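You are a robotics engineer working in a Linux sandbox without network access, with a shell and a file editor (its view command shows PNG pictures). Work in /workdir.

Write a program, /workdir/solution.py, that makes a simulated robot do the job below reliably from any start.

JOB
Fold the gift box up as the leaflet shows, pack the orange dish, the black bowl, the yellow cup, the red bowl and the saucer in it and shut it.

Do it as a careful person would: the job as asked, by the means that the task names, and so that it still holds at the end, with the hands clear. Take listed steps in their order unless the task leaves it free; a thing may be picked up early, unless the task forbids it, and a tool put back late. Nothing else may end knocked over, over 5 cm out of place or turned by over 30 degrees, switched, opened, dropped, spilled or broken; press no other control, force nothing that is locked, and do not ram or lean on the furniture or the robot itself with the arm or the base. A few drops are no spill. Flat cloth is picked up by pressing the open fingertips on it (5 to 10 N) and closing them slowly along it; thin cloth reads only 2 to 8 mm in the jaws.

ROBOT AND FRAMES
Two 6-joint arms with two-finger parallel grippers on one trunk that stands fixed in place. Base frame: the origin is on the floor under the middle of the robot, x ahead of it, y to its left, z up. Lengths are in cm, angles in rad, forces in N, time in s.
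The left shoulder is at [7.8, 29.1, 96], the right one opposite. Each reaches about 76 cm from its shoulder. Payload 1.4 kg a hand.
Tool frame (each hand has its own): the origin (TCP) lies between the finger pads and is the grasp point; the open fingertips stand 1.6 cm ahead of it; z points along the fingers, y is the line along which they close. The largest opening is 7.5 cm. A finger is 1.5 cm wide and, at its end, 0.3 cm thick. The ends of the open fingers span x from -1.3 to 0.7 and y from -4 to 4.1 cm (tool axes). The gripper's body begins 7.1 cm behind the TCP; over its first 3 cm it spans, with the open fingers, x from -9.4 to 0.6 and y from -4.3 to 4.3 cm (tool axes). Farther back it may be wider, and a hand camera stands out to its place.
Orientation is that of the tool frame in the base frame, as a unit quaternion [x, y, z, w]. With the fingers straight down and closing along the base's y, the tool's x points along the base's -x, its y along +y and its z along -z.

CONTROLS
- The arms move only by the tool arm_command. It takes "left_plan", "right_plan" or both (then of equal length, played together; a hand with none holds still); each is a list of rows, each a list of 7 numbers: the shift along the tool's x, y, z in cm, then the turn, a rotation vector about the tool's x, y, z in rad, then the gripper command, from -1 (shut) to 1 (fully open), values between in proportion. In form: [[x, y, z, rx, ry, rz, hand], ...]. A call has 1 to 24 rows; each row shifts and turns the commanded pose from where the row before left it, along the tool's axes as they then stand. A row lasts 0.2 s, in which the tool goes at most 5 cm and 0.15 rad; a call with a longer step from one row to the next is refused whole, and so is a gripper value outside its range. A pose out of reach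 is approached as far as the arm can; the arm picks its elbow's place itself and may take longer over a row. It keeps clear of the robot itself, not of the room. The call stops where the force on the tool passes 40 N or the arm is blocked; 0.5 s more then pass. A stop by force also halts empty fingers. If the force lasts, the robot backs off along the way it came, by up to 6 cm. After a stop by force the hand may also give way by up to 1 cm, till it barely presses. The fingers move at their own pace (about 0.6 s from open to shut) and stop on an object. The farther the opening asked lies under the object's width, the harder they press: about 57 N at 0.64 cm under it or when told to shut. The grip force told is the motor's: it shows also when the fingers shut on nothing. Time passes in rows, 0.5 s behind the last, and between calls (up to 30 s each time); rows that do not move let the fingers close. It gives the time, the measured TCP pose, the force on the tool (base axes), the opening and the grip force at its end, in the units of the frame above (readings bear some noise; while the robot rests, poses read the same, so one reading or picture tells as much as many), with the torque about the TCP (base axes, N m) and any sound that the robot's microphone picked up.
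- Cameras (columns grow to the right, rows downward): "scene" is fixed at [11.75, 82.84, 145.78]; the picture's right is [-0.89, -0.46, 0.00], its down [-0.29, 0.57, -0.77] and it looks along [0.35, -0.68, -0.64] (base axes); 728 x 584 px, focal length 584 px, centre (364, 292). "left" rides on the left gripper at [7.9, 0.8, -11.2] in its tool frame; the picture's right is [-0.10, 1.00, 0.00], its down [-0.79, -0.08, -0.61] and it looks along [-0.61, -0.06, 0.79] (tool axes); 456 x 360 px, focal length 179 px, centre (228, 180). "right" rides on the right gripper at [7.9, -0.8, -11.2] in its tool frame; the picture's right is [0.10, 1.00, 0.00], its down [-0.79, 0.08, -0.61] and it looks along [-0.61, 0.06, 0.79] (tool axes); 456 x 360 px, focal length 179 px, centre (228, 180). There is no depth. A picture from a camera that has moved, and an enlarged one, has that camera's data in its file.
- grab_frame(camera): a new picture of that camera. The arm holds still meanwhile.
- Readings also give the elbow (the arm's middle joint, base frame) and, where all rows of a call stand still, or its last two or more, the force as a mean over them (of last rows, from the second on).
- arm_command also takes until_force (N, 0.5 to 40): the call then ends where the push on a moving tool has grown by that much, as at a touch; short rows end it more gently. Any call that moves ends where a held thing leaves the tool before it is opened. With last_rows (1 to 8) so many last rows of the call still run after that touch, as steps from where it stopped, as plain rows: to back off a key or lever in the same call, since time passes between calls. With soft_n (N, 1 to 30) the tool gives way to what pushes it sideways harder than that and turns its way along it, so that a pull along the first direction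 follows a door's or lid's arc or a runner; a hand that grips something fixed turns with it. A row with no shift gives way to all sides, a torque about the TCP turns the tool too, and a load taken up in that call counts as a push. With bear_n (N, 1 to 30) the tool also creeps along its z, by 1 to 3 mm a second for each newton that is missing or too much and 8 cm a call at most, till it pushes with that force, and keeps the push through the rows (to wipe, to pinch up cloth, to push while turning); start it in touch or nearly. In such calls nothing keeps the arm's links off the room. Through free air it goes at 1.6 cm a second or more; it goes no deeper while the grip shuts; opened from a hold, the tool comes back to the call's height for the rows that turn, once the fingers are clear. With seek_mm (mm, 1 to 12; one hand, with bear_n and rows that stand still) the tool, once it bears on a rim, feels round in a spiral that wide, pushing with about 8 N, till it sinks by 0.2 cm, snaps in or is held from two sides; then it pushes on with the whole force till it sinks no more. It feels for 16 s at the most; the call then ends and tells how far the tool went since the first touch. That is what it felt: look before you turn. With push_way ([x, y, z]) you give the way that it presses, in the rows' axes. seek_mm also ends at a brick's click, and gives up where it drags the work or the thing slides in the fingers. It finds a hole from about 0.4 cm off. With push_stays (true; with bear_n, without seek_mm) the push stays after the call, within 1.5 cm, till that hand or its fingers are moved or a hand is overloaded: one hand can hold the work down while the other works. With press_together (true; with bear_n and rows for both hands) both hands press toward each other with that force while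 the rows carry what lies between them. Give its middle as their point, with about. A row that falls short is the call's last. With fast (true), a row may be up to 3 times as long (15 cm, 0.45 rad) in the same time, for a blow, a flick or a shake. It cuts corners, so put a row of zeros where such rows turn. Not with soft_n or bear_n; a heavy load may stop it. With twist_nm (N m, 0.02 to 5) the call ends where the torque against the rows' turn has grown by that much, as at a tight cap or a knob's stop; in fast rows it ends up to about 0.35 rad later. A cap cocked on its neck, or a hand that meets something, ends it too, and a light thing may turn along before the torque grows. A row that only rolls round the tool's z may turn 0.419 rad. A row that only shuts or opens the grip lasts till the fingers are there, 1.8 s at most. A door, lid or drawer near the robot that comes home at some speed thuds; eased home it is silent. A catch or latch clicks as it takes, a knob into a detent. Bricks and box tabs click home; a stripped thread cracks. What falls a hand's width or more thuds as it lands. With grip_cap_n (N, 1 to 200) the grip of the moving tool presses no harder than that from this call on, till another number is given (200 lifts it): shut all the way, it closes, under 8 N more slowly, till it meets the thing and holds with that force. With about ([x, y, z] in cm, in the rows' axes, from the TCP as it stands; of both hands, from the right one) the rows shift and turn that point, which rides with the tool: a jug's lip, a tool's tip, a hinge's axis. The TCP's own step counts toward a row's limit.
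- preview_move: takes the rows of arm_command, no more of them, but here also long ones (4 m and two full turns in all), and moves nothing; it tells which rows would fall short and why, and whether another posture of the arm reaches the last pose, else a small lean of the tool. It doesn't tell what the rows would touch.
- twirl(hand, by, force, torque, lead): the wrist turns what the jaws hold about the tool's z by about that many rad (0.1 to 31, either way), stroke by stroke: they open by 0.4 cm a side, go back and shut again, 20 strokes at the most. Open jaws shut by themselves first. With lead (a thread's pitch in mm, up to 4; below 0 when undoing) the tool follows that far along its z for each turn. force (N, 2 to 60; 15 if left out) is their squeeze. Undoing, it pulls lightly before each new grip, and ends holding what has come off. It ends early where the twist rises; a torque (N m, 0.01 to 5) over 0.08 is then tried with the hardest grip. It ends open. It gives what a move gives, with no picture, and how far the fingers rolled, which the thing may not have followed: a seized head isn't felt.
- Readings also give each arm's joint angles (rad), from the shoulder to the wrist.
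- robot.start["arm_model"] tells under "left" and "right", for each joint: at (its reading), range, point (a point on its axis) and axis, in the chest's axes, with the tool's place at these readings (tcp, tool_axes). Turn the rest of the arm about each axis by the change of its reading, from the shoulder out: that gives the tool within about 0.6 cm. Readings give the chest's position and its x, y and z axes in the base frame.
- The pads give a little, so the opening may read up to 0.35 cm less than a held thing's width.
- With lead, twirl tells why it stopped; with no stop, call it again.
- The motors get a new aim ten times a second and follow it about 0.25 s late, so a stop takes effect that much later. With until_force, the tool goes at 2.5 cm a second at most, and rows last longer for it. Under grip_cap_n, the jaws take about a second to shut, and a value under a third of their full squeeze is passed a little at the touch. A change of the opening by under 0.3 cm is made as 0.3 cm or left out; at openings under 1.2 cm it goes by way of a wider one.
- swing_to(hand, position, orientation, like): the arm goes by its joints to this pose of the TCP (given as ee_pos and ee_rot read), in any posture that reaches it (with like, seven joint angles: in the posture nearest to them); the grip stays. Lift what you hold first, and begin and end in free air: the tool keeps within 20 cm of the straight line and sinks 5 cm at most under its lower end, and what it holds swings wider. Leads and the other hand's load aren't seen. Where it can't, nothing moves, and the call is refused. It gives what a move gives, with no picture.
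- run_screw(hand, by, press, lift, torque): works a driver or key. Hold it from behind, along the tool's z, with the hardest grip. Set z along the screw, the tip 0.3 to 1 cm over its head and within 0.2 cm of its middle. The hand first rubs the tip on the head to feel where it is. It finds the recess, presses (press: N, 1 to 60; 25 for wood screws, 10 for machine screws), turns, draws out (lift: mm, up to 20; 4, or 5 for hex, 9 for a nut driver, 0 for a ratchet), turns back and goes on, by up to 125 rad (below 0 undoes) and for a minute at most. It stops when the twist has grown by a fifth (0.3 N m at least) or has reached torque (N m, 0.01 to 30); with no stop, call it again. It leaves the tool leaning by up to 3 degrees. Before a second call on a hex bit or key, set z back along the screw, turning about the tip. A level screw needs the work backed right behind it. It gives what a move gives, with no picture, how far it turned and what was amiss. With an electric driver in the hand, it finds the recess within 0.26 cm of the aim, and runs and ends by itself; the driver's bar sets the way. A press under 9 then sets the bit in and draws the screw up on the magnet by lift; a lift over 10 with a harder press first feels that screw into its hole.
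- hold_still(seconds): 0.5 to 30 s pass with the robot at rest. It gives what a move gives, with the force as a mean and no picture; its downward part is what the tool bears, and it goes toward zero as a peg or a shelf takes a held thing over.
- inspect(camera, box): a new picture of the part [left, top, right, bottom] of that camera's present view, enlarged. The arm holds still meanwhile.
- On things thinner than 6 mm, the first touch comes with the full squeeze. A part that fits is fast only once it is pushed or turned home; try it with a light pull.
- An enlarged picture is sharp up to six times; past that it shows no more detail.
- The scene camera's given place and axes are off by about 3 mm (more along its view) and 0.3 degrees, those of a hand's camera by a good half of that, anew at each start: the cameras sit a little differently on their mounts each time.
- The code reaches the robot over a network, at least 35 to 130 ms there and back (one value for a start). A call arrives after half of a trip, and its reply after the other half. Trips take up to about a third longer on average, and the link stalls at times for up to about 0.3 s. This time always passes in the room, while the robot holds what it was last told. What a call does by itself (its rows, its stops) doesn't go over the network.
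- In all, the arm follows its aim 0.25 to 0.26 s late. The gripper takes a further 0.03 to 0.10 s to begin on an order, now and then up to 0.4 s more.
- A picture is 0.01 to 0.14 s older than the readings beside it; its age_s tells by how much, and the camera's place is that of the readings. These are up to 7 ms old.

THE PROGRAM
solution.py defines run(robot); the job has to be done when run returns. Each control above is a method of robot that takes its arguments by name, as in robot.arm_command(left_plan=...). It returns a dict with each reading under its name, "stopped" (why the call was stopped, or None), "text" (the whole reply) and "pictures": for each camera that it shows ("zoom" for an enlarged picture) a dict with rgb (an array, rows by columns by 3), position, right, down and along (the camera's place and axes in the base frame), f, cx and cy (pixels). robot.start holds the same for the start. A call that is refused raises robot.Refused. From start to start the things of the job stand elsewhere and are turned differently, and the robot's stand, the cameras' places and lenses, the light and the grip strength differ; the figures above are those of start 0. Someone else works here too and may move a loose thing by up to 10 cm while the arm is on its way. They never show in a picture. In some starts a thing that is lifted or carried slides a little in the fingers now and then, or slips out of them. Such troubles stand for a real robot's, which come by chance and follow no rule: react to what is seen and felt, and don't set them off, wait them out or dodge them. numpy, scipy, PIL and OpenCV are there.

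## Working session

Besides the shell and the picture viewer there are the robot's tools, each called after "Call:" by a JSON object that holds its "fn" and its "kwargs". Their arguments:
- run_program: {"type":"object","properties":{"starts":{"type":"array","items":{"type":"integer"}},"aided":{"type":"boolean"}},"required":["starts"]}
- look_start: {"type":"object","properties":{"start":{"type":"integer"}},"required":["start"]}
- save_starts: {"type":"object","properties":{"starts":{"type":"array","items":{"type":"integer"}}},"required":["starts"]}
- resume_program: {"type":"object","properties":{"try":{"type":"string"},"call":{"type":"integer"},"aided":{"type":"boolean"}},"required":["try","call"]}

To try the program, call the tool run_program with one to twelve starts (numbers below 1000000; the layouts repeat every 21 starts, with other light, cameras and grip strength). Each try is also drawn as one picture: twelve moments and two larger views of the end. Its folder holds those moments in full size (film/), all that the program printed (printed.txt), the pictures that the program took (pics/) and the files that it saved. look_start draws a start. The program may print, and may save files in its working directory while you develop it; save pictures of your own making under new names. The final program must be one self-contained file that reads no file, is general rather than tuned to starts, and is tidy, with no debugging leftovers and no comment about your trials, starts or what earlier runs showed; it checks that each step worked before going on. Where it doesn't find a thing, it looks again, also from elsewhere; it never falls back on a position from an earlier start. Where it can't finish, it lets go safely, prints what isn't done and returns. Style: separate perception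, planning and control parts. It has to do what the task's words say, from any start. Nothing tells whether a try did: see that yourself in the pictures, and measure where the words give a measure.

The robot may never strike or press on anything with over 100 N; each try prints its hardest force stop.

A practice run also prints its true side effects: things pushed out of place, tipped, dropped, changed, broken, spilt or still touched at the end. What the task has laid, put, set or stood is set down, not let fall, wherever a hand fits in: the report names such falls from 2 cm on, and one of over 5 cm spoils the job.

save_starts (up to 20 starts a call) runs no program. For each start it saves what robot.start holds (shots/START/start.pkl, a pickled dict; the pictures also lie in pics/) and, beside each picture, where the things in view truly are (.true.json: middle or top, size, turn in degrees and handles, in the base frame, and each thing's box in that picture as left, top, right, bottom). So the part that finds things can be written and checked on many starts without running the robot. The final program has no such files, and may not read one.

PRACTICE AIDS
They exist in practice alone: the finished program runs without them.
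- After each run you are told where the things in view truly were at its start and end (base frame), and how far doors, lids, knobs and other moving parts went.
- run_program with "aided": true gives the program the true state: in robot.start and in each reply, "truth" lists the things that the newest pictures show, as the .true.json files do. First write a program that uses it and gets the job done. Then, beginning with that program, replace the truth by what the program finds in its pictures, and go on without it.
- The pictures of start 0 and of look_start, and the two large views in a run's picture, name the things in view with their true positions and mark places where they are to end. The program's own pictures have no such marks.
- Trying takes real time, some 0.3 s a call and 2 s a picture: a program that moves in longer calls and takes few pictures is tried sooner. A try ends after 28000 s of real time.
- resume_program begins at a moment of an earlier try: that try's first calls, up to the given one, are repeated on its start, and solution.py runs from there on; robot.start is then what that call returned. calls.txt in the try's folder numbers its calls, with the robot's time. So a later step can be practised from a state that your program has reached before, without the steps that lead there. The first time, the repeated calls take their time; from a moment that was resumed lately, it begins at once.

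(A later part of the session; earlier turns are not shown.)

```bash
cd /workdir; cp -r src src_bak7; cat tmp/ed.py; grep -n "sag" src/*.py dev/dbg.py; grep -n "Tuck\|Raise\|Pinch" src/d_plan2.py src/c_see.py src/e_control.py; cat src/d_plan2.py
```

```text
def sub(path, old, new, count=1):
    p='/workdir/src/'+path; s=open(p).read()
    assert s.count(old)>=1, ('missing', path, old[:60])
    assert count!=1 or s.count(old)==1, ('many', path, old[:60])
    open(p,'w').write(s.replace(old,new))
def between(path, first, last, new):
    """replace from the start of `first` up to (not including) `last`"""
    p='/workdir/src/'+path; s=open(p).read()
    assert s.count(first)==1, ('first', s.count(first), first[:60])
    i=s.index(first); j=s.index(last,i+len(first)) if last else len(s)
    open(p,'w').write(s[:i]+new+s[j:])
src/c_see.py:277:    An arm's part holds joint offsets (6), a shift (3), sag under its own weight (3), give under
src/e_control.py:15:        self.sag = np.zeros(6)              # lag at rest that is neither friction nor load
src/e_control.py:34:        return self.aim - self.q - self.sag
src/e_control.py:99:            aims.append((q + lag + self.sag + JOINT_SLACK * self.heading, self.grip))
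src/e_control.py:117:    def learn_sag(self):
src/e_control.py:118:        """After a move through free air, the lag that friction doesn't explain is sag; if it is far too
src/e_control.py:122:            self.sag = lag
src/e_control.py:124:            self.aim = self.aim - lag + self.sag
src/e_control.py:129:        self.aim = self.q + self.sag - give(self.hand, self.q, self.read_pose[0], self.wrench[:3], 100 * self.wrench[3:])
src/e_control.py:196:                self.arms[hand].learn_sag()
dev/dbg.py:131:_learn=Arm.learn_sag
dev/dbg.py:134:    if abs(lag).max()>0.04: det(f'  {JOB.rig.robot.n} RESYNC' if abs(lag).max()>=0.05 else f'  {JOB.rig.robot.n} bigsag',self.hand[0],(lag*1000).round())
dev/dbg.py:136:Arm.learn_sag=learn


# ======================================================================================
# Planning: reach, clearance, routes and the place of the box
# ======================================================================================
# A margin is positive when all is well; one unit is about a centimetre or a tenth of a radian.

HAND_PLANES = [np.unique(ConvexHull(part).equations.round(5), axis=0) for part in hand_hulls(0.0)[4:]]
PLATFORM_FRONT, PLATFORM_TOP = 16.3, 89.0
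BENT_ELBOW = 0.68
AMPLE = 1.5


def strain(margin):
    """What a short margin costs."""
    return np.where(margin > 0, np.maximum(0, AMPLE - margin) ** 2 / AMPLE, math.inf)


def raised_points(box, touched=()):
    """Points of the card and the contents that stand above the table, and which of them lie on certain panels."""
    points = np.vstack([card_points(box)] + [box.point(spot) + DISHES[name].points for name, spot in box.contents.items()])
    gripped = np.zeros(len(points), bool)
    gripped[:len(CARD_PANEL)] = np.isin(CARD_PANEL, [NAMES.index(name) for name in touched])
    raised = points[:, 2] > TABLE + 0.6
    return points[raised], gripped[raised]


def hand_margin(goal, points, gripped):
    """Clearance of the hand from the table and from points, of which some may be between the jaws."""
    local = (points - goal.tcp) @ goal.rot
    from_finger = np.column_stack([local[:, 0], np.abs(local[:, 1]) - goal.opening / 2, local[:, 2]])[~gripped]
    margin = AMPLE
    for k, planes in enumerate(HAND_PLANES):
        near = from_finger if k < 4 else local
        if len(near):
            margin = min(margin, (near @ planes[:, :3].T + planes[:, 3]).max(1).min() - (0.1 if k < 3 else 0.5))
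    for k, hull in enumerate(hand_hulls(goal.opening)):
        if k not in (0, 4):
            margin = min(margin, (hull @ goal.rot[2]).min() + goal.tcp[2] - TABLE - (0.4 if k in (1, 5) else 1.0))
    return margin


def posture_margin(q):
    return np.minimum(10 * joint_margin(q) - 1, np.nan_to_num(10 * (q[..., 2] - BENT_ELBOW), nan=-9))


def balls_gap(first, second):
    """The least gap between two sets of balls, for any leading axes."""
    (a, radii), (b, other_radii) = first, second
    squares = dot(a, a)[..., None] + dot(b, b)[..., None, :] - 2 * a @ b.swapaxes(-1, -2)
    return (np.sqrt(np.maximum(squares, 0)) - radii[:, None] - other_radii).min((-1, -2))


def platform_margin(balls):
    centres, radii = balls
    beyond = np.maximum(centres[..., [0, 2]] - vec(PLATFORM_FRONT, PLATFORM_TOP), 0)
    return (np.linalg.norm(beyond, axis=-1) - radii)[..., :-4].min(-1) - 1.5


def place_rotations(places):
    out, side = arm_plane(places[:, 2])
    return np.stack([out, side, 0 * out + UP], -1)


def at_places(points, places):
    """Points of a box that stands at the origin, for each of many places (rows of x, y and yaw)."""
    return points @ place_rotations(places).swapaxes(1, 2) + (places * vec(1, 1, 0))[:, None]


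def path_between(start, end):
    count = np.linalg.norm((end - start) * vec(1, 1, 20)) + 1
    return start + steps(0, 1, 1 / count)[:, None] * (end - start)


class Way:
    """One hand and one style for a task, with the goals for a box that stands at the origin."""

    def __init__(self, hand, style, goals, support, cost, tall):
        self.hand, self.style, self.support, self.cost, self.tall = hand, style, np.array(support), cost, tall
        self.opening = max(goal.opening for goal in goals)
        self.tcps, self.rots, self.points, self.forces, self.moments = (
            np.array([getattr(goal, key) for goal in goals]) for key in ("tcp", "rot", "point", "force", "moment"))


class Planner:
    DRAG_COST, PARK_COST, RETRY_COST, CLOSED = 1.5, 1.5, 0.6, 30.0
    GRID = np.stack(np.meshgrid(np.arange(26, 57, 3), np.arange(-24, 13, 4), np.arange(-40, 41, 10) * DEG,
                                indexing="ij"), -1)

    def __init__(self, room):
        self.room = room
        self.maps = {}
        self.attempts, self.tried = Counter(), Counter()    # of tasks, and of their ways
        self.here = Counter()                               # of tasks since the box was last moved

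    # ---- One task ----

    def room_margin(self, balls):
        centres, radii = balls
        return np.minimum(platform_margin(balls), (self.room.leaflet_distance(centres) - radii).min(-1) - 0.5)

    def in_the_way(self, balls, names):
        """For each dish, whether an arm comes too near it; the last axes of the balls are goal, ball and place."""
        centres, radii = balls
        return [(self.room.dish_distance(name, centres) - radii).min((-1, -2)) < 0.8 for name in names]

    def ways(self, task, box, shapes, shifts=()):
        """The ways in which a hand keeps clear of the box itself, the least awkward first."""
        box = box.placed(0, 0, 0)
        clouds = [raised_points(shape.placed(0, 0, 0), task.touched) for shape in shapes]
        points = clouds[0][0]
        tall = cKDTree(points) if len(clouds) == 1 and (points[:, 2] > TABLE + 10).any() else None
        ways = []
        for style in task.styles(box):
            goals = task.goals(box, style)
            margin = task.brush + min(hand_margin(goal, *cloud) for goal, cloud in zip(itertools.cycle(goals), clouds))
            cost = task.awkwardness(style) + strain(margin)
            if margin > 0:
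                support = task.support(box, style)
                for shifted in (box.placed(*shift) for shift in shifts):
                    goals, support = goals + task.goals(shifted, style), support + task.support(shifted, style)
                ways += [Way(hand, style, goals, support, cost + self.RETRY_COST * self.tried[str(task), hand, str(style)], tall)
                         for hand in task.hands]
        return sorted(ways, key=lambda way: way.cost)

    def note(self, task):
        """Should a task be needed again, other ways and places than those it has had are the better."""
        self.attempts[str(task)] += 1
        if isinstance(task, (Drag, Slide)):
            self.here.clear()
        else:
            self.here[str(task)] += 1
            self.tried[str(task), task.way.hand, str(task.way.style)] += 1

    def rate(self, way, places, index, dishes=()):
        """Of the places with some indices, those where a way is open; its cost and the arm's balls there.

        The balls are those of the arm as it lies and as it is commanded.
        """
        rots = place_rotations(places[index])
        q = inverse(way.hand, at_places(way.tcps, places[index]), rots[:, None] @ way.rots)
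        margin = np.minimum(posture_margin(q).min(1),
                            self.room.table_margin(at_places(way.support, places[index])).min(1) * 2 - 2)
        index, rots, q, margin = (array[margin > 0] for array in (index, rots, q, margin))
        if len(index) == 0:
            return index, margin, None
        lag = give(way.hand, q, at_places(way.points, places[index]), way.forces @ rots.swapaxes(1, 2),
                   way.moments @ rots.swapaxes(1, 2))
        lying, commanded = (arm_balls(way.hand, posture, way.opening) for posture in (q, q + lag))
        margins = [10 * joint_margin(q + lag), 20 * (0.28 - np.linalg.norm(lag[..., 3:], axis=-1)),
                   5 * (1.25 - overreach(way.hand, q, lag)), self.room_margin(lying), platform_margin(commanded)]
        if way.tall:
            local = (lying[0][..., -10:, :] - (places[index] * vec(1, 1, 0))[:, None, None]) @ rots[:, None]
            margins.append((way.tall.query(local, distance_upper_bound=10)[0] - lying[1][-10:]).min(-1))
        cost = way.cost + strain(np.minimum(margin, np.min(margins, (0, 2))))
        cost = cost + self.PARK_COST * 2 * sum(self.in_the_way(lying, dishes))
        return index, cost, (np.concatenate([lying[0], commanded[0]], 2), np.tile(lying[1], 2))

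    def best(self, task, box, places, depth, dishes=()):
        """For each place the least cost of a task, with the worker's and the holder's way.

        Holders are sought for that many of each hand's best ways.
        """
        shapes, everywhere = task.shapes(box), np.arange(len(places))
        costs = {hand: np.full((len(places), depth), math.inf) for hand in HANDS}
        workers = {hand: np.full((len(places), depth), None) for hand in HANDS}
        centres = {}
        for way in self.ways(task, box, shapes, task.shifts):
            known = costs[way.hand]
            index, cost, balls = self.rate(way, places, everywhere[known.max(1) > way.cost], dishes)
            better = cost < known[index].max(1)
            if better.any():
                slots = index[better], known[index[better]].argmax(1)
                centres.setdefault(way.hand, np.zeros((*known.shape, *balls[0].shape[1:])))[slots] = balls[0][better]
                known[slots], workers[way.hand][slots] = cost[better], way
        total, chosen = np.full(len(places), math.inf), np.full((len(places), 2), None)

        def offer(index, cost, hand, holder):
            better = cost.min(1) < total[index]
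            index, slots = index[better], cost[better].argmin(1)
            total[index], chosen[index, 0], chosen[index, 1] = cost[better].min(1), workers[hand][index, slots], holder

        if not task.holding:
            for hand in HANDS:
                offer(everywhere, costs[hand], hand, None)
        for holder in self.ways(task.holding, box, shapes, task.shifts) if task.holding else ():
            hand = OTHER[holder.hand]
            index, cost, balls = self.rate(holder, places, everywhere[costs[hand].min(1) + holder.cost < total], dishes)
            if len(index):
                gaps = balls_gap((centres[hand][index], balls[1]), (balls[0][:, None], balls[1])).min(-1)
                offer(index, costs[hand][index] + cost[:, None] + strain(gaps / 2 - 1.2), hand, holder)
        return total, chosen

    def choose(self, task, box):
        """Gives a task its best way where the box stands; returns the cost."""
        cost, chosen = self.best(task, box, box.place[None], 12 if task.holding else 1, list(self.room.dishes))
        task.way, task.holder = chosen[0]
        return cost[0]

    def by_grip(self, task, box):
        """The best cost and way of grasping a dish, for each hand and grip."""
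        others, found = [name for name in self.room.dishes if name != task.name], {}
        for way in self.ways(task, box, task.shapes(box)):
            key = way.hand, task.grip(way.style)
            if way.cost < found.get(key, [math.inf])[0]:
                cost = self.rate(way, box.place[None], np.arange(1), others)[1].min(initial=math.inf)
                if cost < found.get(key, [math.inf])[0]:
                    found[key] = cost, way
        return found

    def choose_transfer(self, task, box):
        """Gives a task that moves a dish its best ways of taking it and of putting it down; returns the cost."""
        takes = self.by_grip(task.taking(box, self.room.dishes[task.name]), box)
        puts = self.by_grip(task, box)
        options = [(takes[key][0] + puts[key][0], takes[key][1], puts[key][1]) for key in takes if key in puts]
        cost, task.taken, task.way = min(options, key=lambda row: row[0], default=(math.inf, None, None))
        return cost

    def parking(self, name, box, path=()):
        """The task of putting a dish within easy reach, clear of the box where it is and where it will go."""
        card = at_places(card_points(box.placed(0, 0, 0))[::3], np.array([box.place, *path]))
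        spots = level_grid(vec(45, 0, TABLE), (24, 66), 2.0).reshape(-1, 3)
        clearance = cKDTree(card.reshape(-1, 3)[:, :2]).query(spots[:, :2])[0] - DISHES[name].radius
        margins = [clearance - 3, self.room.table_margin(spots) - 4.5, self.room.leaflet_distance(spots) - 9,
                   np.linalg.norm(spots - self.room.dishes[name], axis=1) - 5]
        margins += [self.room.dish_distance(other, spots) - 6.5 for other in self.room.dishes if other != name]
        chosen = []
        for hand in HANDS:
            merit = (np.minimum(clearance, 14) - 0.3 * np.abs(np.linalg.norm((spots - arm_base(hand))[:, :2], axis=1) - 42)
                     - 0.06 * np.linalg.norm(spots - self.room.dishes[name], axis=1))
            merit[np.min(margins, 0) < 0] = -math.inf
            for _ in range(2):
                if merit.max() > -math.inf:
                    chosen.append(spots[merit.argmax()])
                    merit[np.linalg.norm(spots - chosen[-1], axis=1) < 8] = -math.inf
        for kind in (Park, Draw):
            task = kind(name, [box.local(spot) for spot in chosen])
            if self.choose_transfer(task, box) < math.inf:
                return task
        raise Failed(f"the {name} can't be moved")

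    # ---- The whole job ----

    def remaining(self, box):
        """The tasks that are left, each with the box as it should be by then."""
        tasks = []
        while task := next_task(box, self.attempts):
            if isinstance(task, Pack) and task.name in self.room.dishes:
                task.hands = [min(HANDS, key=lambda hand: np.linalg.norm(self.room.dishes[task.name] - arm_base(hand)))]
            tasks.append((task, box))
            box = task.outcome(box)
        return tasks

    def standing_room(self, box, places):
        """Where the box has its floor on the table and is clear of the leaflet and the robot."""
        floor = np.column_stack([PANELS["floor"].outline, [TABLE] * 4])
        card = at_places(card_points(box.placed(0, 0, 0))[::5], places)
        return ((self.room.table_margin(at_places(floor, places)).min(1) > 0.8)
                & (self.room.leaflet_distance(card).min(1) > 1.5) & (card[..., 0].min(1) > PLATFORM_FRONT + 1))

    def cost_map(self, task, box, anew=False):
        """A task's cost at each place of the grid, with a share of the cost round it, as the box may slide."""
        key = str(task), tuple(task.hands)
        if anew or key not in self.maps:
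            places = self.GRID.reshape(-1, 3)
            cost, free = np.full(len(places), self.CLOSED), self.standing_room(box, places)
            cost[free] = np.minimum(self.best(task, box, places[free], 2 if task.holding else 1)[0], self.CLOSED)
            around = uniform_filter(np.minimum(cost, cost.min() + 5).reshape(self.GRID.shape[:3]), 3, mode="nearest")
            self.maps[key] = cost + 0.3 * np.maximum(0, around.ravel() - cost)
        return self.maps[key]

    def swept_dishes(self, box, path):
        """The dishes that the box would meet on a path, or that its raised lid would keep the hands from."""
        card = at_places(card_points(box.placed(0, 0, 0))[::2], path[::-2])
        berth = np.full(card.shape[:2], 2.5)
        berth[0, card[0, :, 2] > TABLE + 8] = 9.0
        return [name for name in self.room.dishes if (self.room.dish_distance(name, card * vec(1, 1, 0)) < berth).any()]

    def dragging(self, box, path):
        """The cost and the task of taking the box along a path of places."""
        task = Slide() if box.locked else Drag()
        task.path = path
        task.shifts = (path[[len(path) // 2, -1]] - box.place) @ box.rot
        return self.choose(task, box), task

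    def relocation(self, box, tasks, cost_here):
        """The task of moving the box, if the rest of the job is the easier for it."""
        places, later = self.GRID.reshape(-1, 3), 0.0
        for task, shape in tasks[:0:-1]:
            later = later + self.cost_map(task, shape)
            later = np.minimum(later, later.min() + self.DRAG_COST + 1)
        apart = np.linalg.norm((places - box.place) * vec(1, 1, 20), axis=1)
        now = self.cost_map(*tasks[0], anew=cost_here > 2.5)
        failures = self.here[str(tasks[0][0])]
        best_total, best = min(cost_here + failures, self.CLOSED + 5) + (later + 0 * apart)[apart.argmin()], None
        totals = np.where((apart > 2 + failures) & (now < self.CLOSED), now + later + self.DRAG_COST + 0.04 * apart, math.inf)
        options = []
        for k in np.argsort(totals)[:120]:
            path = path_between(box.place, places[k])
            if totals[k] < best_total and self.standing_room(box, path[len(path) // 2:]).all():
                options.append((totals[k] + self.PARK_COST * len(self.swept_dishes(box, path)), path))
        for total, path in sorted(options, key=lambda row: row[0])[:20]:
            if total + 0.5 < best_total:
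                cost, task = self.dragging(box, path)
                if total + cost / 2 < best_total:
                    best_total, best = total + cost / 2, task
        return best

    def plan(self, box):
        """The next task with its ways: one of the job's, or moving the box or a dish to make room for it."""
        tasks = self.remaining(box)
        if not tasks:
            return None
        task = tasks[0][0]
        cost = self.choose(task, box)
        drag = self.relocation(box, tasks, cost)
        if drag:
            for name in self.swept_dishes(box, drag.path):
                return self.parking(name, box, drag.path)
            task = drag
        elif cost == math.inf:
            raise Failed(f"no hand can {task}")
        elif isinstance(task, Pack):
            return task if self.choose_transfer(task, box) < cost + 4 else self.parking(task.name, box)
        elif isinstance(task, Lift):
            for name in self.swept_dishes(Push().outcome(box), box.place[None]):
                return self.parking(name, box)
        for way in filter(None, (task.way, task.holder)):
            balls = self.rate(way, box.place[None], np.arange(1))[2]
            lying = balls[0][:, :, :len(balls[1]) // 2], balls[1][:len(balls[1]) // 2]
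            for name, near in zip(self.room.dishes, self.in_the_way(lying, self.room.dishes)):
                if near[0]:
                    return self.parking(name, box, drag.path if drag else ())
        return task

    # ---- Routes and lookouts ----

    def clearance(self, hand, opening, box, other_balls, held=None):
        """A function that tells how clear of everything an arm is in its postures."""
        tree = cKDTree(np.vstack([raised_points(box)[0], box.point((0, 0, 0))]))

        def margins(q):
            centres, radii = balls = arm_balls(hand, q, opening)
            distances = [centres[..., 2] - TABLE, tree.query(centres, distance_upper_bound=15)[0]]
            distances += [self.room.dish_distance(name, centres) for name in self.room.dishes if name != held]
            return np.min([self.room_margin(balls), (np.min(distances, 0) - radii).min(-1),
                           balls_gap(balls, other_balls) - 2], 0)

        return margins

    def route(self, hand, start, end, margins):
        """Goals that take a hand from one posture to another, clear of everything."""
        def lifted(q, height):
            tcp, rot = forward(hand, q)
            raised = inverse(hand, tcp + height * UP, rot)
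            return raised if posture_margin(raised) > -0.5 else q - vec(0, height / 50, 0, 0, 0, 0)

        if joint_margin(end) < -0.05:
            raise Setback(f"the {hand} hand's goal is out of reach")
        generator = np.random.default_rng(0)
        ends = np.minimum(margins(np.array([start, end])), 2.5) - 0.3
        for attempt in range(600):
            height = (0, 4, 8, 14, 20)[attempt % 5]
            vias = [start, lifted(start, height), lifted(end, height), end]
            if attempt >= 5:
                via = (vias[1] + vias[2]) / 2 + generator.normal(size=6) * min(0.6, 0.1 + attempt / 300)
                if posture_margin(via) < 0:
                    continue
                vias.insert(2, via)
            path = np.array([a + part * (b - a) for a, b in zip(vias, vias[1:])
                             for part in steps(0, 1, 0.07 / (np.abs((b - a) * vec(1, 1, 1, 0.6, 0.6, 0.6)).max() + 1e-6))])
            tcps, rots = forward(hand, path)
            wanted = np.min([ends[k] + 0.3 * np.linalg.norm(tcps - forward(hand, q)[0], axis=1)
                             for k, q in enumerate((start, end))], 0)
            if (margins(path) >= np.minimum(wanted, 2.5)).all():
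                return [Goal(tcp + rot @ TIP, rot) for tcp, rot in zip(tcps, rots)]
        raise Setback(f"no clear route for the {hand} hand")

    def lookout(self, hand, target, bearing, margins):
        """A goal from which the hand's camera sees a point, if it can from a bearing off the arm's own."""
        own = math.atan2(*(target - arm_base(hand))[1::-1])
        for distance, part, lean in itertools.product((33, 40, 48), (1, 0.5, 0), vec(0, 15, -15, 30, 45) * DEG):
            rot = rz(own + part * bearing) @ ry(-lean) @ DOWN
            goal = Goal(target, rot, CAMERA_PLACE + distance * CLEAR_SIGHT, FULL_OPENING)
            q = inverse(hand, goal.tcp, rot)
            if posture_margin(q) > 0.5 and margins(q) > 3:
                return goal.but(point=goal.tcp + rot @ TIP, at=TIP)
        return None
```

```bash
cd /workdir; ls; wc -l src/*.py; cat src/e_control.py
```

```text
__pycache__
dev
pics
runs
shots
solution.py
src
src_bak3
src_bak4
src_bak5
src_bak6
src_bak7
start0
tmp
    86 src/a_head.py
   375 src/b_models.py
   513 src/c_see.py
   153 src/c_see2.py
   875 src/d_plan.py
   388 src/d_plan2.py
   238 src/e_control.py
   709 src/f_job.py
  3337 total

# ======================================================================================
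# Control
# ======================================================================================

class Arm:
    """One arm: turns goals into rows, allowing for its calibration, friction and softness."""

    def __init__(self, hand, belief, reply):
        self.hand, self.belief = hand, belief
        self.q = None
        self.read(reply)
        self.aim = self.q.copy()            # joint angles last commanded
        self.aim_pose = self.read_pose
        self.sag = np.zeros(6)              # lag at rest that is neither friction nor load
        self.heading = np.zeros(6)          # the way each joint last went
        self.grip = self.opening
        self.goal = Goal(self.point(), self.pose()[1])

    def read(self, reply):
        q = np.array(reply[self.hand + "_joint angles"])[[0, 1, 3, 4, 5, 6]]
        if self.q is not None:
            self.belief.arm_moved(self.hand, q - self.q)
        self.q = q
        self.read_pose = (np.array(reply[self.hand + "_ee_pos"]),
                          Rotation.from_quat(reply[self.hand + "_ee_rot"]).as_matrix())
        self.opening = reply[self.hand + "_opening"]
        self.squeeze = reply[self.hand + "_grasp_force"]
        self.wrench = np.array([*reply[self.hand + "_wrist_force"], *reply[self.hand + "_moment"]])

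    @property
    def strain(self):
        """Each joint's lag behind its command: its torque over its stiffness."""
        return self.aim - self.q - self.sag

    def twist_per_state(self):
        return self.belief.arm_twist(self.hand, self.q, self.strain)

    def pose(self):
        """The true TCP and orientation, as far as they are known."""
        twist = self.twist_per_state() @ self.belief.mean
        return self.read_pose[0] + twist[:3], turn(twist[3:]) @ self.read_pose[1]

    def point(self, at=TIP):
        tcp, rot = self.pose()
        return tcp + rot @ at

    def load(self, at=TIP):
        """The force that the tool exerts at a point, from the joints' lag."""
        tcp, rot = self.read_pose
        per_newton = jacobian(self.hand, self.q, tcp + rot @ at)[:3].T / 100 / JOINT_STIFFNESS[:, None]
        lag = self.strain - JOINT_SLACK * self.heading
        return np.linalg.lstsq(per_newton / JOINT_SLACK[:, None], lag / JOINT_SLACK, rcond=None)[0]

    def lag_for(self, q, goal):
        tcp, rot = forward(self.hand, q)
        lag = give(self.hand, q, tcp + rot @ goal.at, goal.force, goal.moment)
        return lag / max(1.0, overreach(self.hand, q, lag))

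    def posture(self):
        """The joint angles of a faultless arm that had its tool where this one truly is."""
        q = inverse(self.hand, *self.pose())
        return q if joint_margin(q) > -0.2 else self.q

    def joints_for(self, goal, guess):
        """The readings at which the tool is truly at a goal, and the lag that exerts its load."""
        q = guess
        for _ in range(3):
            lag = self.lag_for(q, goal)
            twist = self.belief.arm_twist(self.hand, q, lag) @ self.belief.mean
            q = nearest_posture(self.hand, goal.tcp - twist[:3], turn(-twist[3:]) @ goal.rot)
            if joint_margin(q) < -0.1:
                raise Setback(f"the {self.hand} hand can't reach {np.round(goal.point)}")
        return q, self.lag_for(q, goal)

    def waypoints(self, goals, step, turn_step):
        """Goals a row apart, from where the tool is; a load sets in gently, as the tool may not be in touch yet."""
        last = self.goal.but(point=self.point(self.goal.at), rot=self.pose()[1])
        for goal in goals:
            count = None
            while count != 1:
                distance = np.linalg.norm(goal.point - last.tcp - last.rot @ goal.at)
                force_step = min(6.0, 1.2 + 0.5 * np.linalg.norm(last.force))
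                count = math.ceil(max(1, distance / step, np.linalg.norm(rotvec_of(last.rot.T @ goal.rot)) / turn_step,
                                      np.linalg.norm(goal.force - last.force) / force_step) - 1e-6)
                last = last.toward(goal, 1 / count)
                yield last

    def aims(self, goals, step, turn_step):
        """Joint commands with finger openings, one a row."""
        q, lag, aims = self.q, self.lag_for(self.q, self.goal), []
        for goal in self.waypoints(goals, step, turn_step):
            q_next, lag_next = self.joints_for(goal, q)
            self.heading = np.where(np.abs(q_next - q) > 0.0015, np.sign(q_next - q),
                                    np.where(np.abs(lag_next - lag) > 0.003, np.sign(lag_next - lag), self.heading))
            q, lag = q_next, lag_next
            if goal.opening is not None:
                self.grip = goal.opening
            aims.append((q + lag + self.sag + JOINT_SLACK * self.heading, self.grip))
        self.goal = goals[-1]
        return aims

    def rows(self, aims, limit=1):
        rows = []
        for aim, grip in aims:
            self.aim = np.clip(aim, JOINT_LOW, JOINT_HIGH)
            (tcp, rot), (tcp_next, rot_next) = self.aim_pose, forward(self.hand, self.aim)
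            spin = rotvec_of(rot.T @ rot_next)
            count = math.ceil(max(1, np.linalg.norm(tcp_next - tcp) / 4.9 / limit, np.linalg.norm(spin) / 0.148 / limit))
            for i in range(count):
                shift = (rot @ turn(spin * i / count)).T @ (tcp_next - tcp) / count
                rows.append([*shift.tolist(), *(spin / count).tolist(),
                             float(np.clip(2 * grip / FULL_OPENING - 1, -1, 1))])
            self.aim_pose = tcp_next, rot_next
        return rows

    def learn_sag(self):
        """After a move through free air, the lag that friction doesn't explain is sag; if it is far too
        much for that, the robot's commanded pose isn't where it was taken to be."""
        lag = self.aim - self.q - JOINT_SLACK * self.heading
        if np.abs(lag).max() < 0.05:
            self.sag = lag
        else:
            self.aim = self.aim - lag + self.sag
            self.aim_pose = forward(self.hand, self.aim)

    def infer_command(self):
        """The robot has not taken the rows as given; the motors' torque tells where its command is."""
        self.aim = self.q + self.sag - give(self.hand, self.q, self.read_pose[0], self.wrench[:3], 100 * self.wrench[3:])
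        self.aim_pose = forward(self.hand, self.aim)
        self.goal = Goal(self.point(), self.pose()[1], force=self.load())

    def forget_command(self):
        """The robot has set its commanded pose to the measured one."""
        self.aim, self.aim_pose = self.q.copy(), self.read_pose
        self.heading = np.zeros(6)
        self.goal = Goal(self.point(), self.pose()[1])


class Rig:
    """Both arms and the cameras."""

    def __init__(self, robot):
        self.robot = robot
        self.belief = Belief()
        self.arms = {hand: Arm(hand, self.belief, robot.start) for hand in HANDS}
        self.scene_picture = robot.start["pictures"]["scene"]
        self.clicks = 0

    @property
    def box(self):
        return self.belief.box

    def call(self, name, **arguments):
        try:
            reply = getattr(self.robot, name)(**arguments)
        except self.robot.Refused as refusal:
            for arm in self.arms.values():
                arm.infer_command()
            raise Setback(f"a call was refused: {refusal}") from refusal
        if "left_joint angles" in reply:
            for arm in self.arms.values():
                arm.read(reply)
        self.clicks += reply["text"].partition("heard:")[2].partition("\n")[0].count("click")
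        if self.clicks >= 2 and not self.belief.locked:
            self.belief.lock()
        return reply

    def play(self, plans, **options):
        """Sends rows, which have to be played to their end."""
        length = max(len(rows) for rows in plans.values())
        for rows in plans.values():
            rows += [[0.0] * 6 + rows[-1][6:]] * (length - len(rows))
        for first in range(0, length, 24):
            reply = self.call("arm_command", **options,
                              **{hand + "_plan": rows[first:first + 24] for hand, rows in plans.items()})
            if reply["stopped"]:
                for hand in plans:
                    self.arms[hand].forget_command()
                raise Setback(reply["stopped"])
            if "out of reach" in reply["text"]:
                for hand in plans:
                    self.arms[hand].infer_command()
                raise Setback("a move fell short")

    def move(self, goals, speed=10.0, free=False, dwell=0, **options):
        """Takes hands through lists of goals at about that many cm a second."""
        plans = {}
        for hand, path in goals.items():
            arm = self.arms[hand]
            aims = arm.aims(path, speed * 0.2, min(0.13, speed * 0.025))
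            plans[hand] = arm.rows(aims + aims[-1:] * dwell)
        self.play(plans, **options)
        if free:
            for hand in goals:
                self.arms[hand].learn_sag()

    def settle(self, hand, goal, tolerance=0.25, speed=10.0):
        """Moves through free air and corrects until the tool is at the goal."""
        arm = self.arms[hand]
        for _ in range(3):
            self.move({hand: [goal]}, speed, free=True)
            if (np.linalg.norm(arm.point(goal.at) - goal.point) < tolerance
                    and np.linalg.norm(rotvec_of(arm.pose()[1].T @ goal.rot)) < tolerance / 10):
                break

    def view(self, camera, picture=None):
        """A picture with its camera corrected and the robot's own parts masked."""
        if picture is None:
            picture = self.call("grab_frame", camera=camera)["pictures"][camera]
        if camera == "scene":
            matrix = np.zeros((6, len(self.belief.mean)))
            matrix[:, Belief.SCENE] = np.eye(6)
            view = View(picture, np.array(picture["position"], float), matrix)
        else:
            view = View(picture, self.arms[camera].read_pose[0], self.arms[camera].twist_per_state())
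        view.correct(self.belief.mean)
        for hand, arm in self.arms.items():
            tcp, rot = arm.pose()
            hulls = [hull @ rot.T + tcp for hull in hand_hulls(arm.opening)]
            if hand == camera:
                hulls = hulls[:-2]
            else:
                hulls += link_hulls(hand, arm.q)
            for hull in hulls:
                view.hide(hull, 0.15 if hand == camera else 0.5)
        return view

    def scene_close_up(self, centre, radius):
        """An enlarged view from the scene camera."""
        whole = self.view("scene", self.scene_picture)
        pixel, depth = whole.project(centre)
        height, width = whole.hidden.shape
        half = min(radius * whole.f / depth / height * 2, 1.0) * vec(width, height) / 2
        pixel = np.clip(pixel, half, vec(width, height) - half)
        window = [int(v) for v in (*(pixel - half), *(pixel + half))]
        return self.view("scene", self.call("inspect", camera="scene", box=window)["pictures"]["zoom"])
```

```bash
cd /workdir; cat tmp/x15.py; cat tmp/ed.py; cat dev/mk.sh dev/mk2.sh
```

```text
WATCH=FRONT+['near side','far side','near front ear','far front ear'] if isinstance(FRONT,list) else list(FRONT)+['near side','far side','near front ear','far front ear']
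def pk(job,tag,hand,names=None):
    f={}; names=names or WATCH
    for c in(hand,'scene',OTHER[hand]):
        if not all(tname(n) in f for n in names if 'side' not in n): job.rig.call('grab_frame',camera=c); f.update(job.rig.robot.fresh)
    a=job.arms[hand]; b=job.box; p=b.local(a.point(a.goal.at)); g=b.local(a.goal.point); F=b.rot.T@a.load(a.goal.at); t=f.get('gift box',{})
    c=b.local(vec(*t['centre'])) if t else vec(0,0,0)
    log(f"   {job.rig.robot.n} {tag}",' '.join(f"{short(n)}{f[tname(n)]['now']:.0f}" for n in names if tname(n) in f),f"tilt{t.get('tilt')} c{c[0]:.1f},{c[1]:.1f},{c[2]:.1f} y{p[1]:.1f}/{g[1]:.1f} z{p[2]:.1f}/{g[2]:.1f} o{a.opening:.2f} S{a.squeeze:.0f} F{F[1]:.0f},{F[2]:.0f}")
    return f
def rows(box):
    front,top,inner=[box.angles[n]/DEG for n in FRONT]
    return np.array([(front,top,inner,-35,2.5,1,0,0),(55,top+10,inner+7,-48,1.5,2,0.7,0),(60,top+12,inner+8,-48,0,3,1,0.5),
      (74,top+5,inner+3,-46,0,4,1,1),(75,top+18,inner+18,-28,0.2,2,5,0.3),(78,62,60,-18,0.2,1,8,0),(88,75,72,-8,0,1,8,0),(90,85,95,0,0,0,7,0)],float)
def g2(box,style,s):
    R=rows(box); fr,top,inn,roll,slack,inward,down,share=[np.interp(s,range(len(R)),c) for c in R.T]
    shape=with_front(box,fr,top,inn); wall=Section(box,'front wall',*style); inner=Section(shape,'inner wall',*style)
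    tip=inner.on_panel(inn*DEG,2.9,-CARD/2)+wall.corner*UP
    rot=wall.spin(roll*DEG)@wall.upright; n=-wall.spin(fr*DEG)@wall.up
    w=((wall.origin-tip)@n+CARD/2)/((rot@wall.outer)@n)+slack
    return Goal(tip+share*w*rot@wall.outer,rot,TIP+(share-.5)*wall.outer*w,min(w,7.5),-inward*wall.out-down*UP)
def tuck(self, task):
    hand, style = self.get_ready(task, 5)
    holder, box = self.arms[OTHER[hand]].goal, self.box
    first=unloaded(g2(box,style,0)).but(box.rot@vec(0,-1.5,0))
    self.rig.settle(hand, first.but(3*UP), 0.4, 8)
    self.rig.settle(hand, first, 0.4, 8)
    for begin,end in itertools.pairwise((0,2,3,3.5,4,4.5,5,5.5,6,7)):
        path = [g2(box, style, s) for s in (begin, *steps(begin, end, 0.15))]
        self.insist(hand, path, 5, holder, dwell=1, grip_cap_n=200)
        pk(self,f'{end}',hand)
    raise SystemError
Job.SKILLS[Tuck]=tuck
def main(job):
    try: job.step()
    except SystemError: pass
def sub(path, old, new, count=1):
    p='/workdir/src/'+path; s=open(p).read()
    assert s.count(old)>=1, ('missing', path, old[:60])
    assert count!=1 or s.count(old)==1, ('many', path, old[:60])
    open(p,'w').write(s.replace(old,new))
def between(path, first, last, new):
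    """replace from the start of `first` up to (not including) `last`"""
    p='/workdir/src/'+path; s=open(p).read()
    assert s.count(first)==1, ('first', s.count(first), first[:60])
    i=s.index(first); j=s.index(last,i+len(first)) if last else len(s)
    open(p,'w').write(s[:i]+new+s[j:])
#!/bin/bash
# usage: mk.sh body.py [run call]
cd /workdir
cat src/[a-y]_*.py dev/dbg.py > solution.py
if [ -n "$2" ]; then echo "STATE='$(base64 -w0 runs/$(printf %03d $2)_*$4/s$3.pkl)'" >> solution.py; else echo "STATE=None" >> solution.py; fi
cat $1 >> solution.py
python3 -m py_compile solution.py
#!/bin/bash
# usage: mk2.sh body.py run:start:call ...
cd /workdir
cat src/[a-y]_*.py dev/dbg.py > solution.py
body=$1; shift
echo "STATE=[" >> solution.py
for a in "$@"; do IFS=: read r s c <<< "$a"; echo "'$(base64 -w0 runs/$(printf %03d $r)_start$s/s$c.pkl)'," >> solution.py; done
echo "]" >> solution.py
cat $body >> solution.py
python3 -m py_compile solution.py; ls -la solution.py
```

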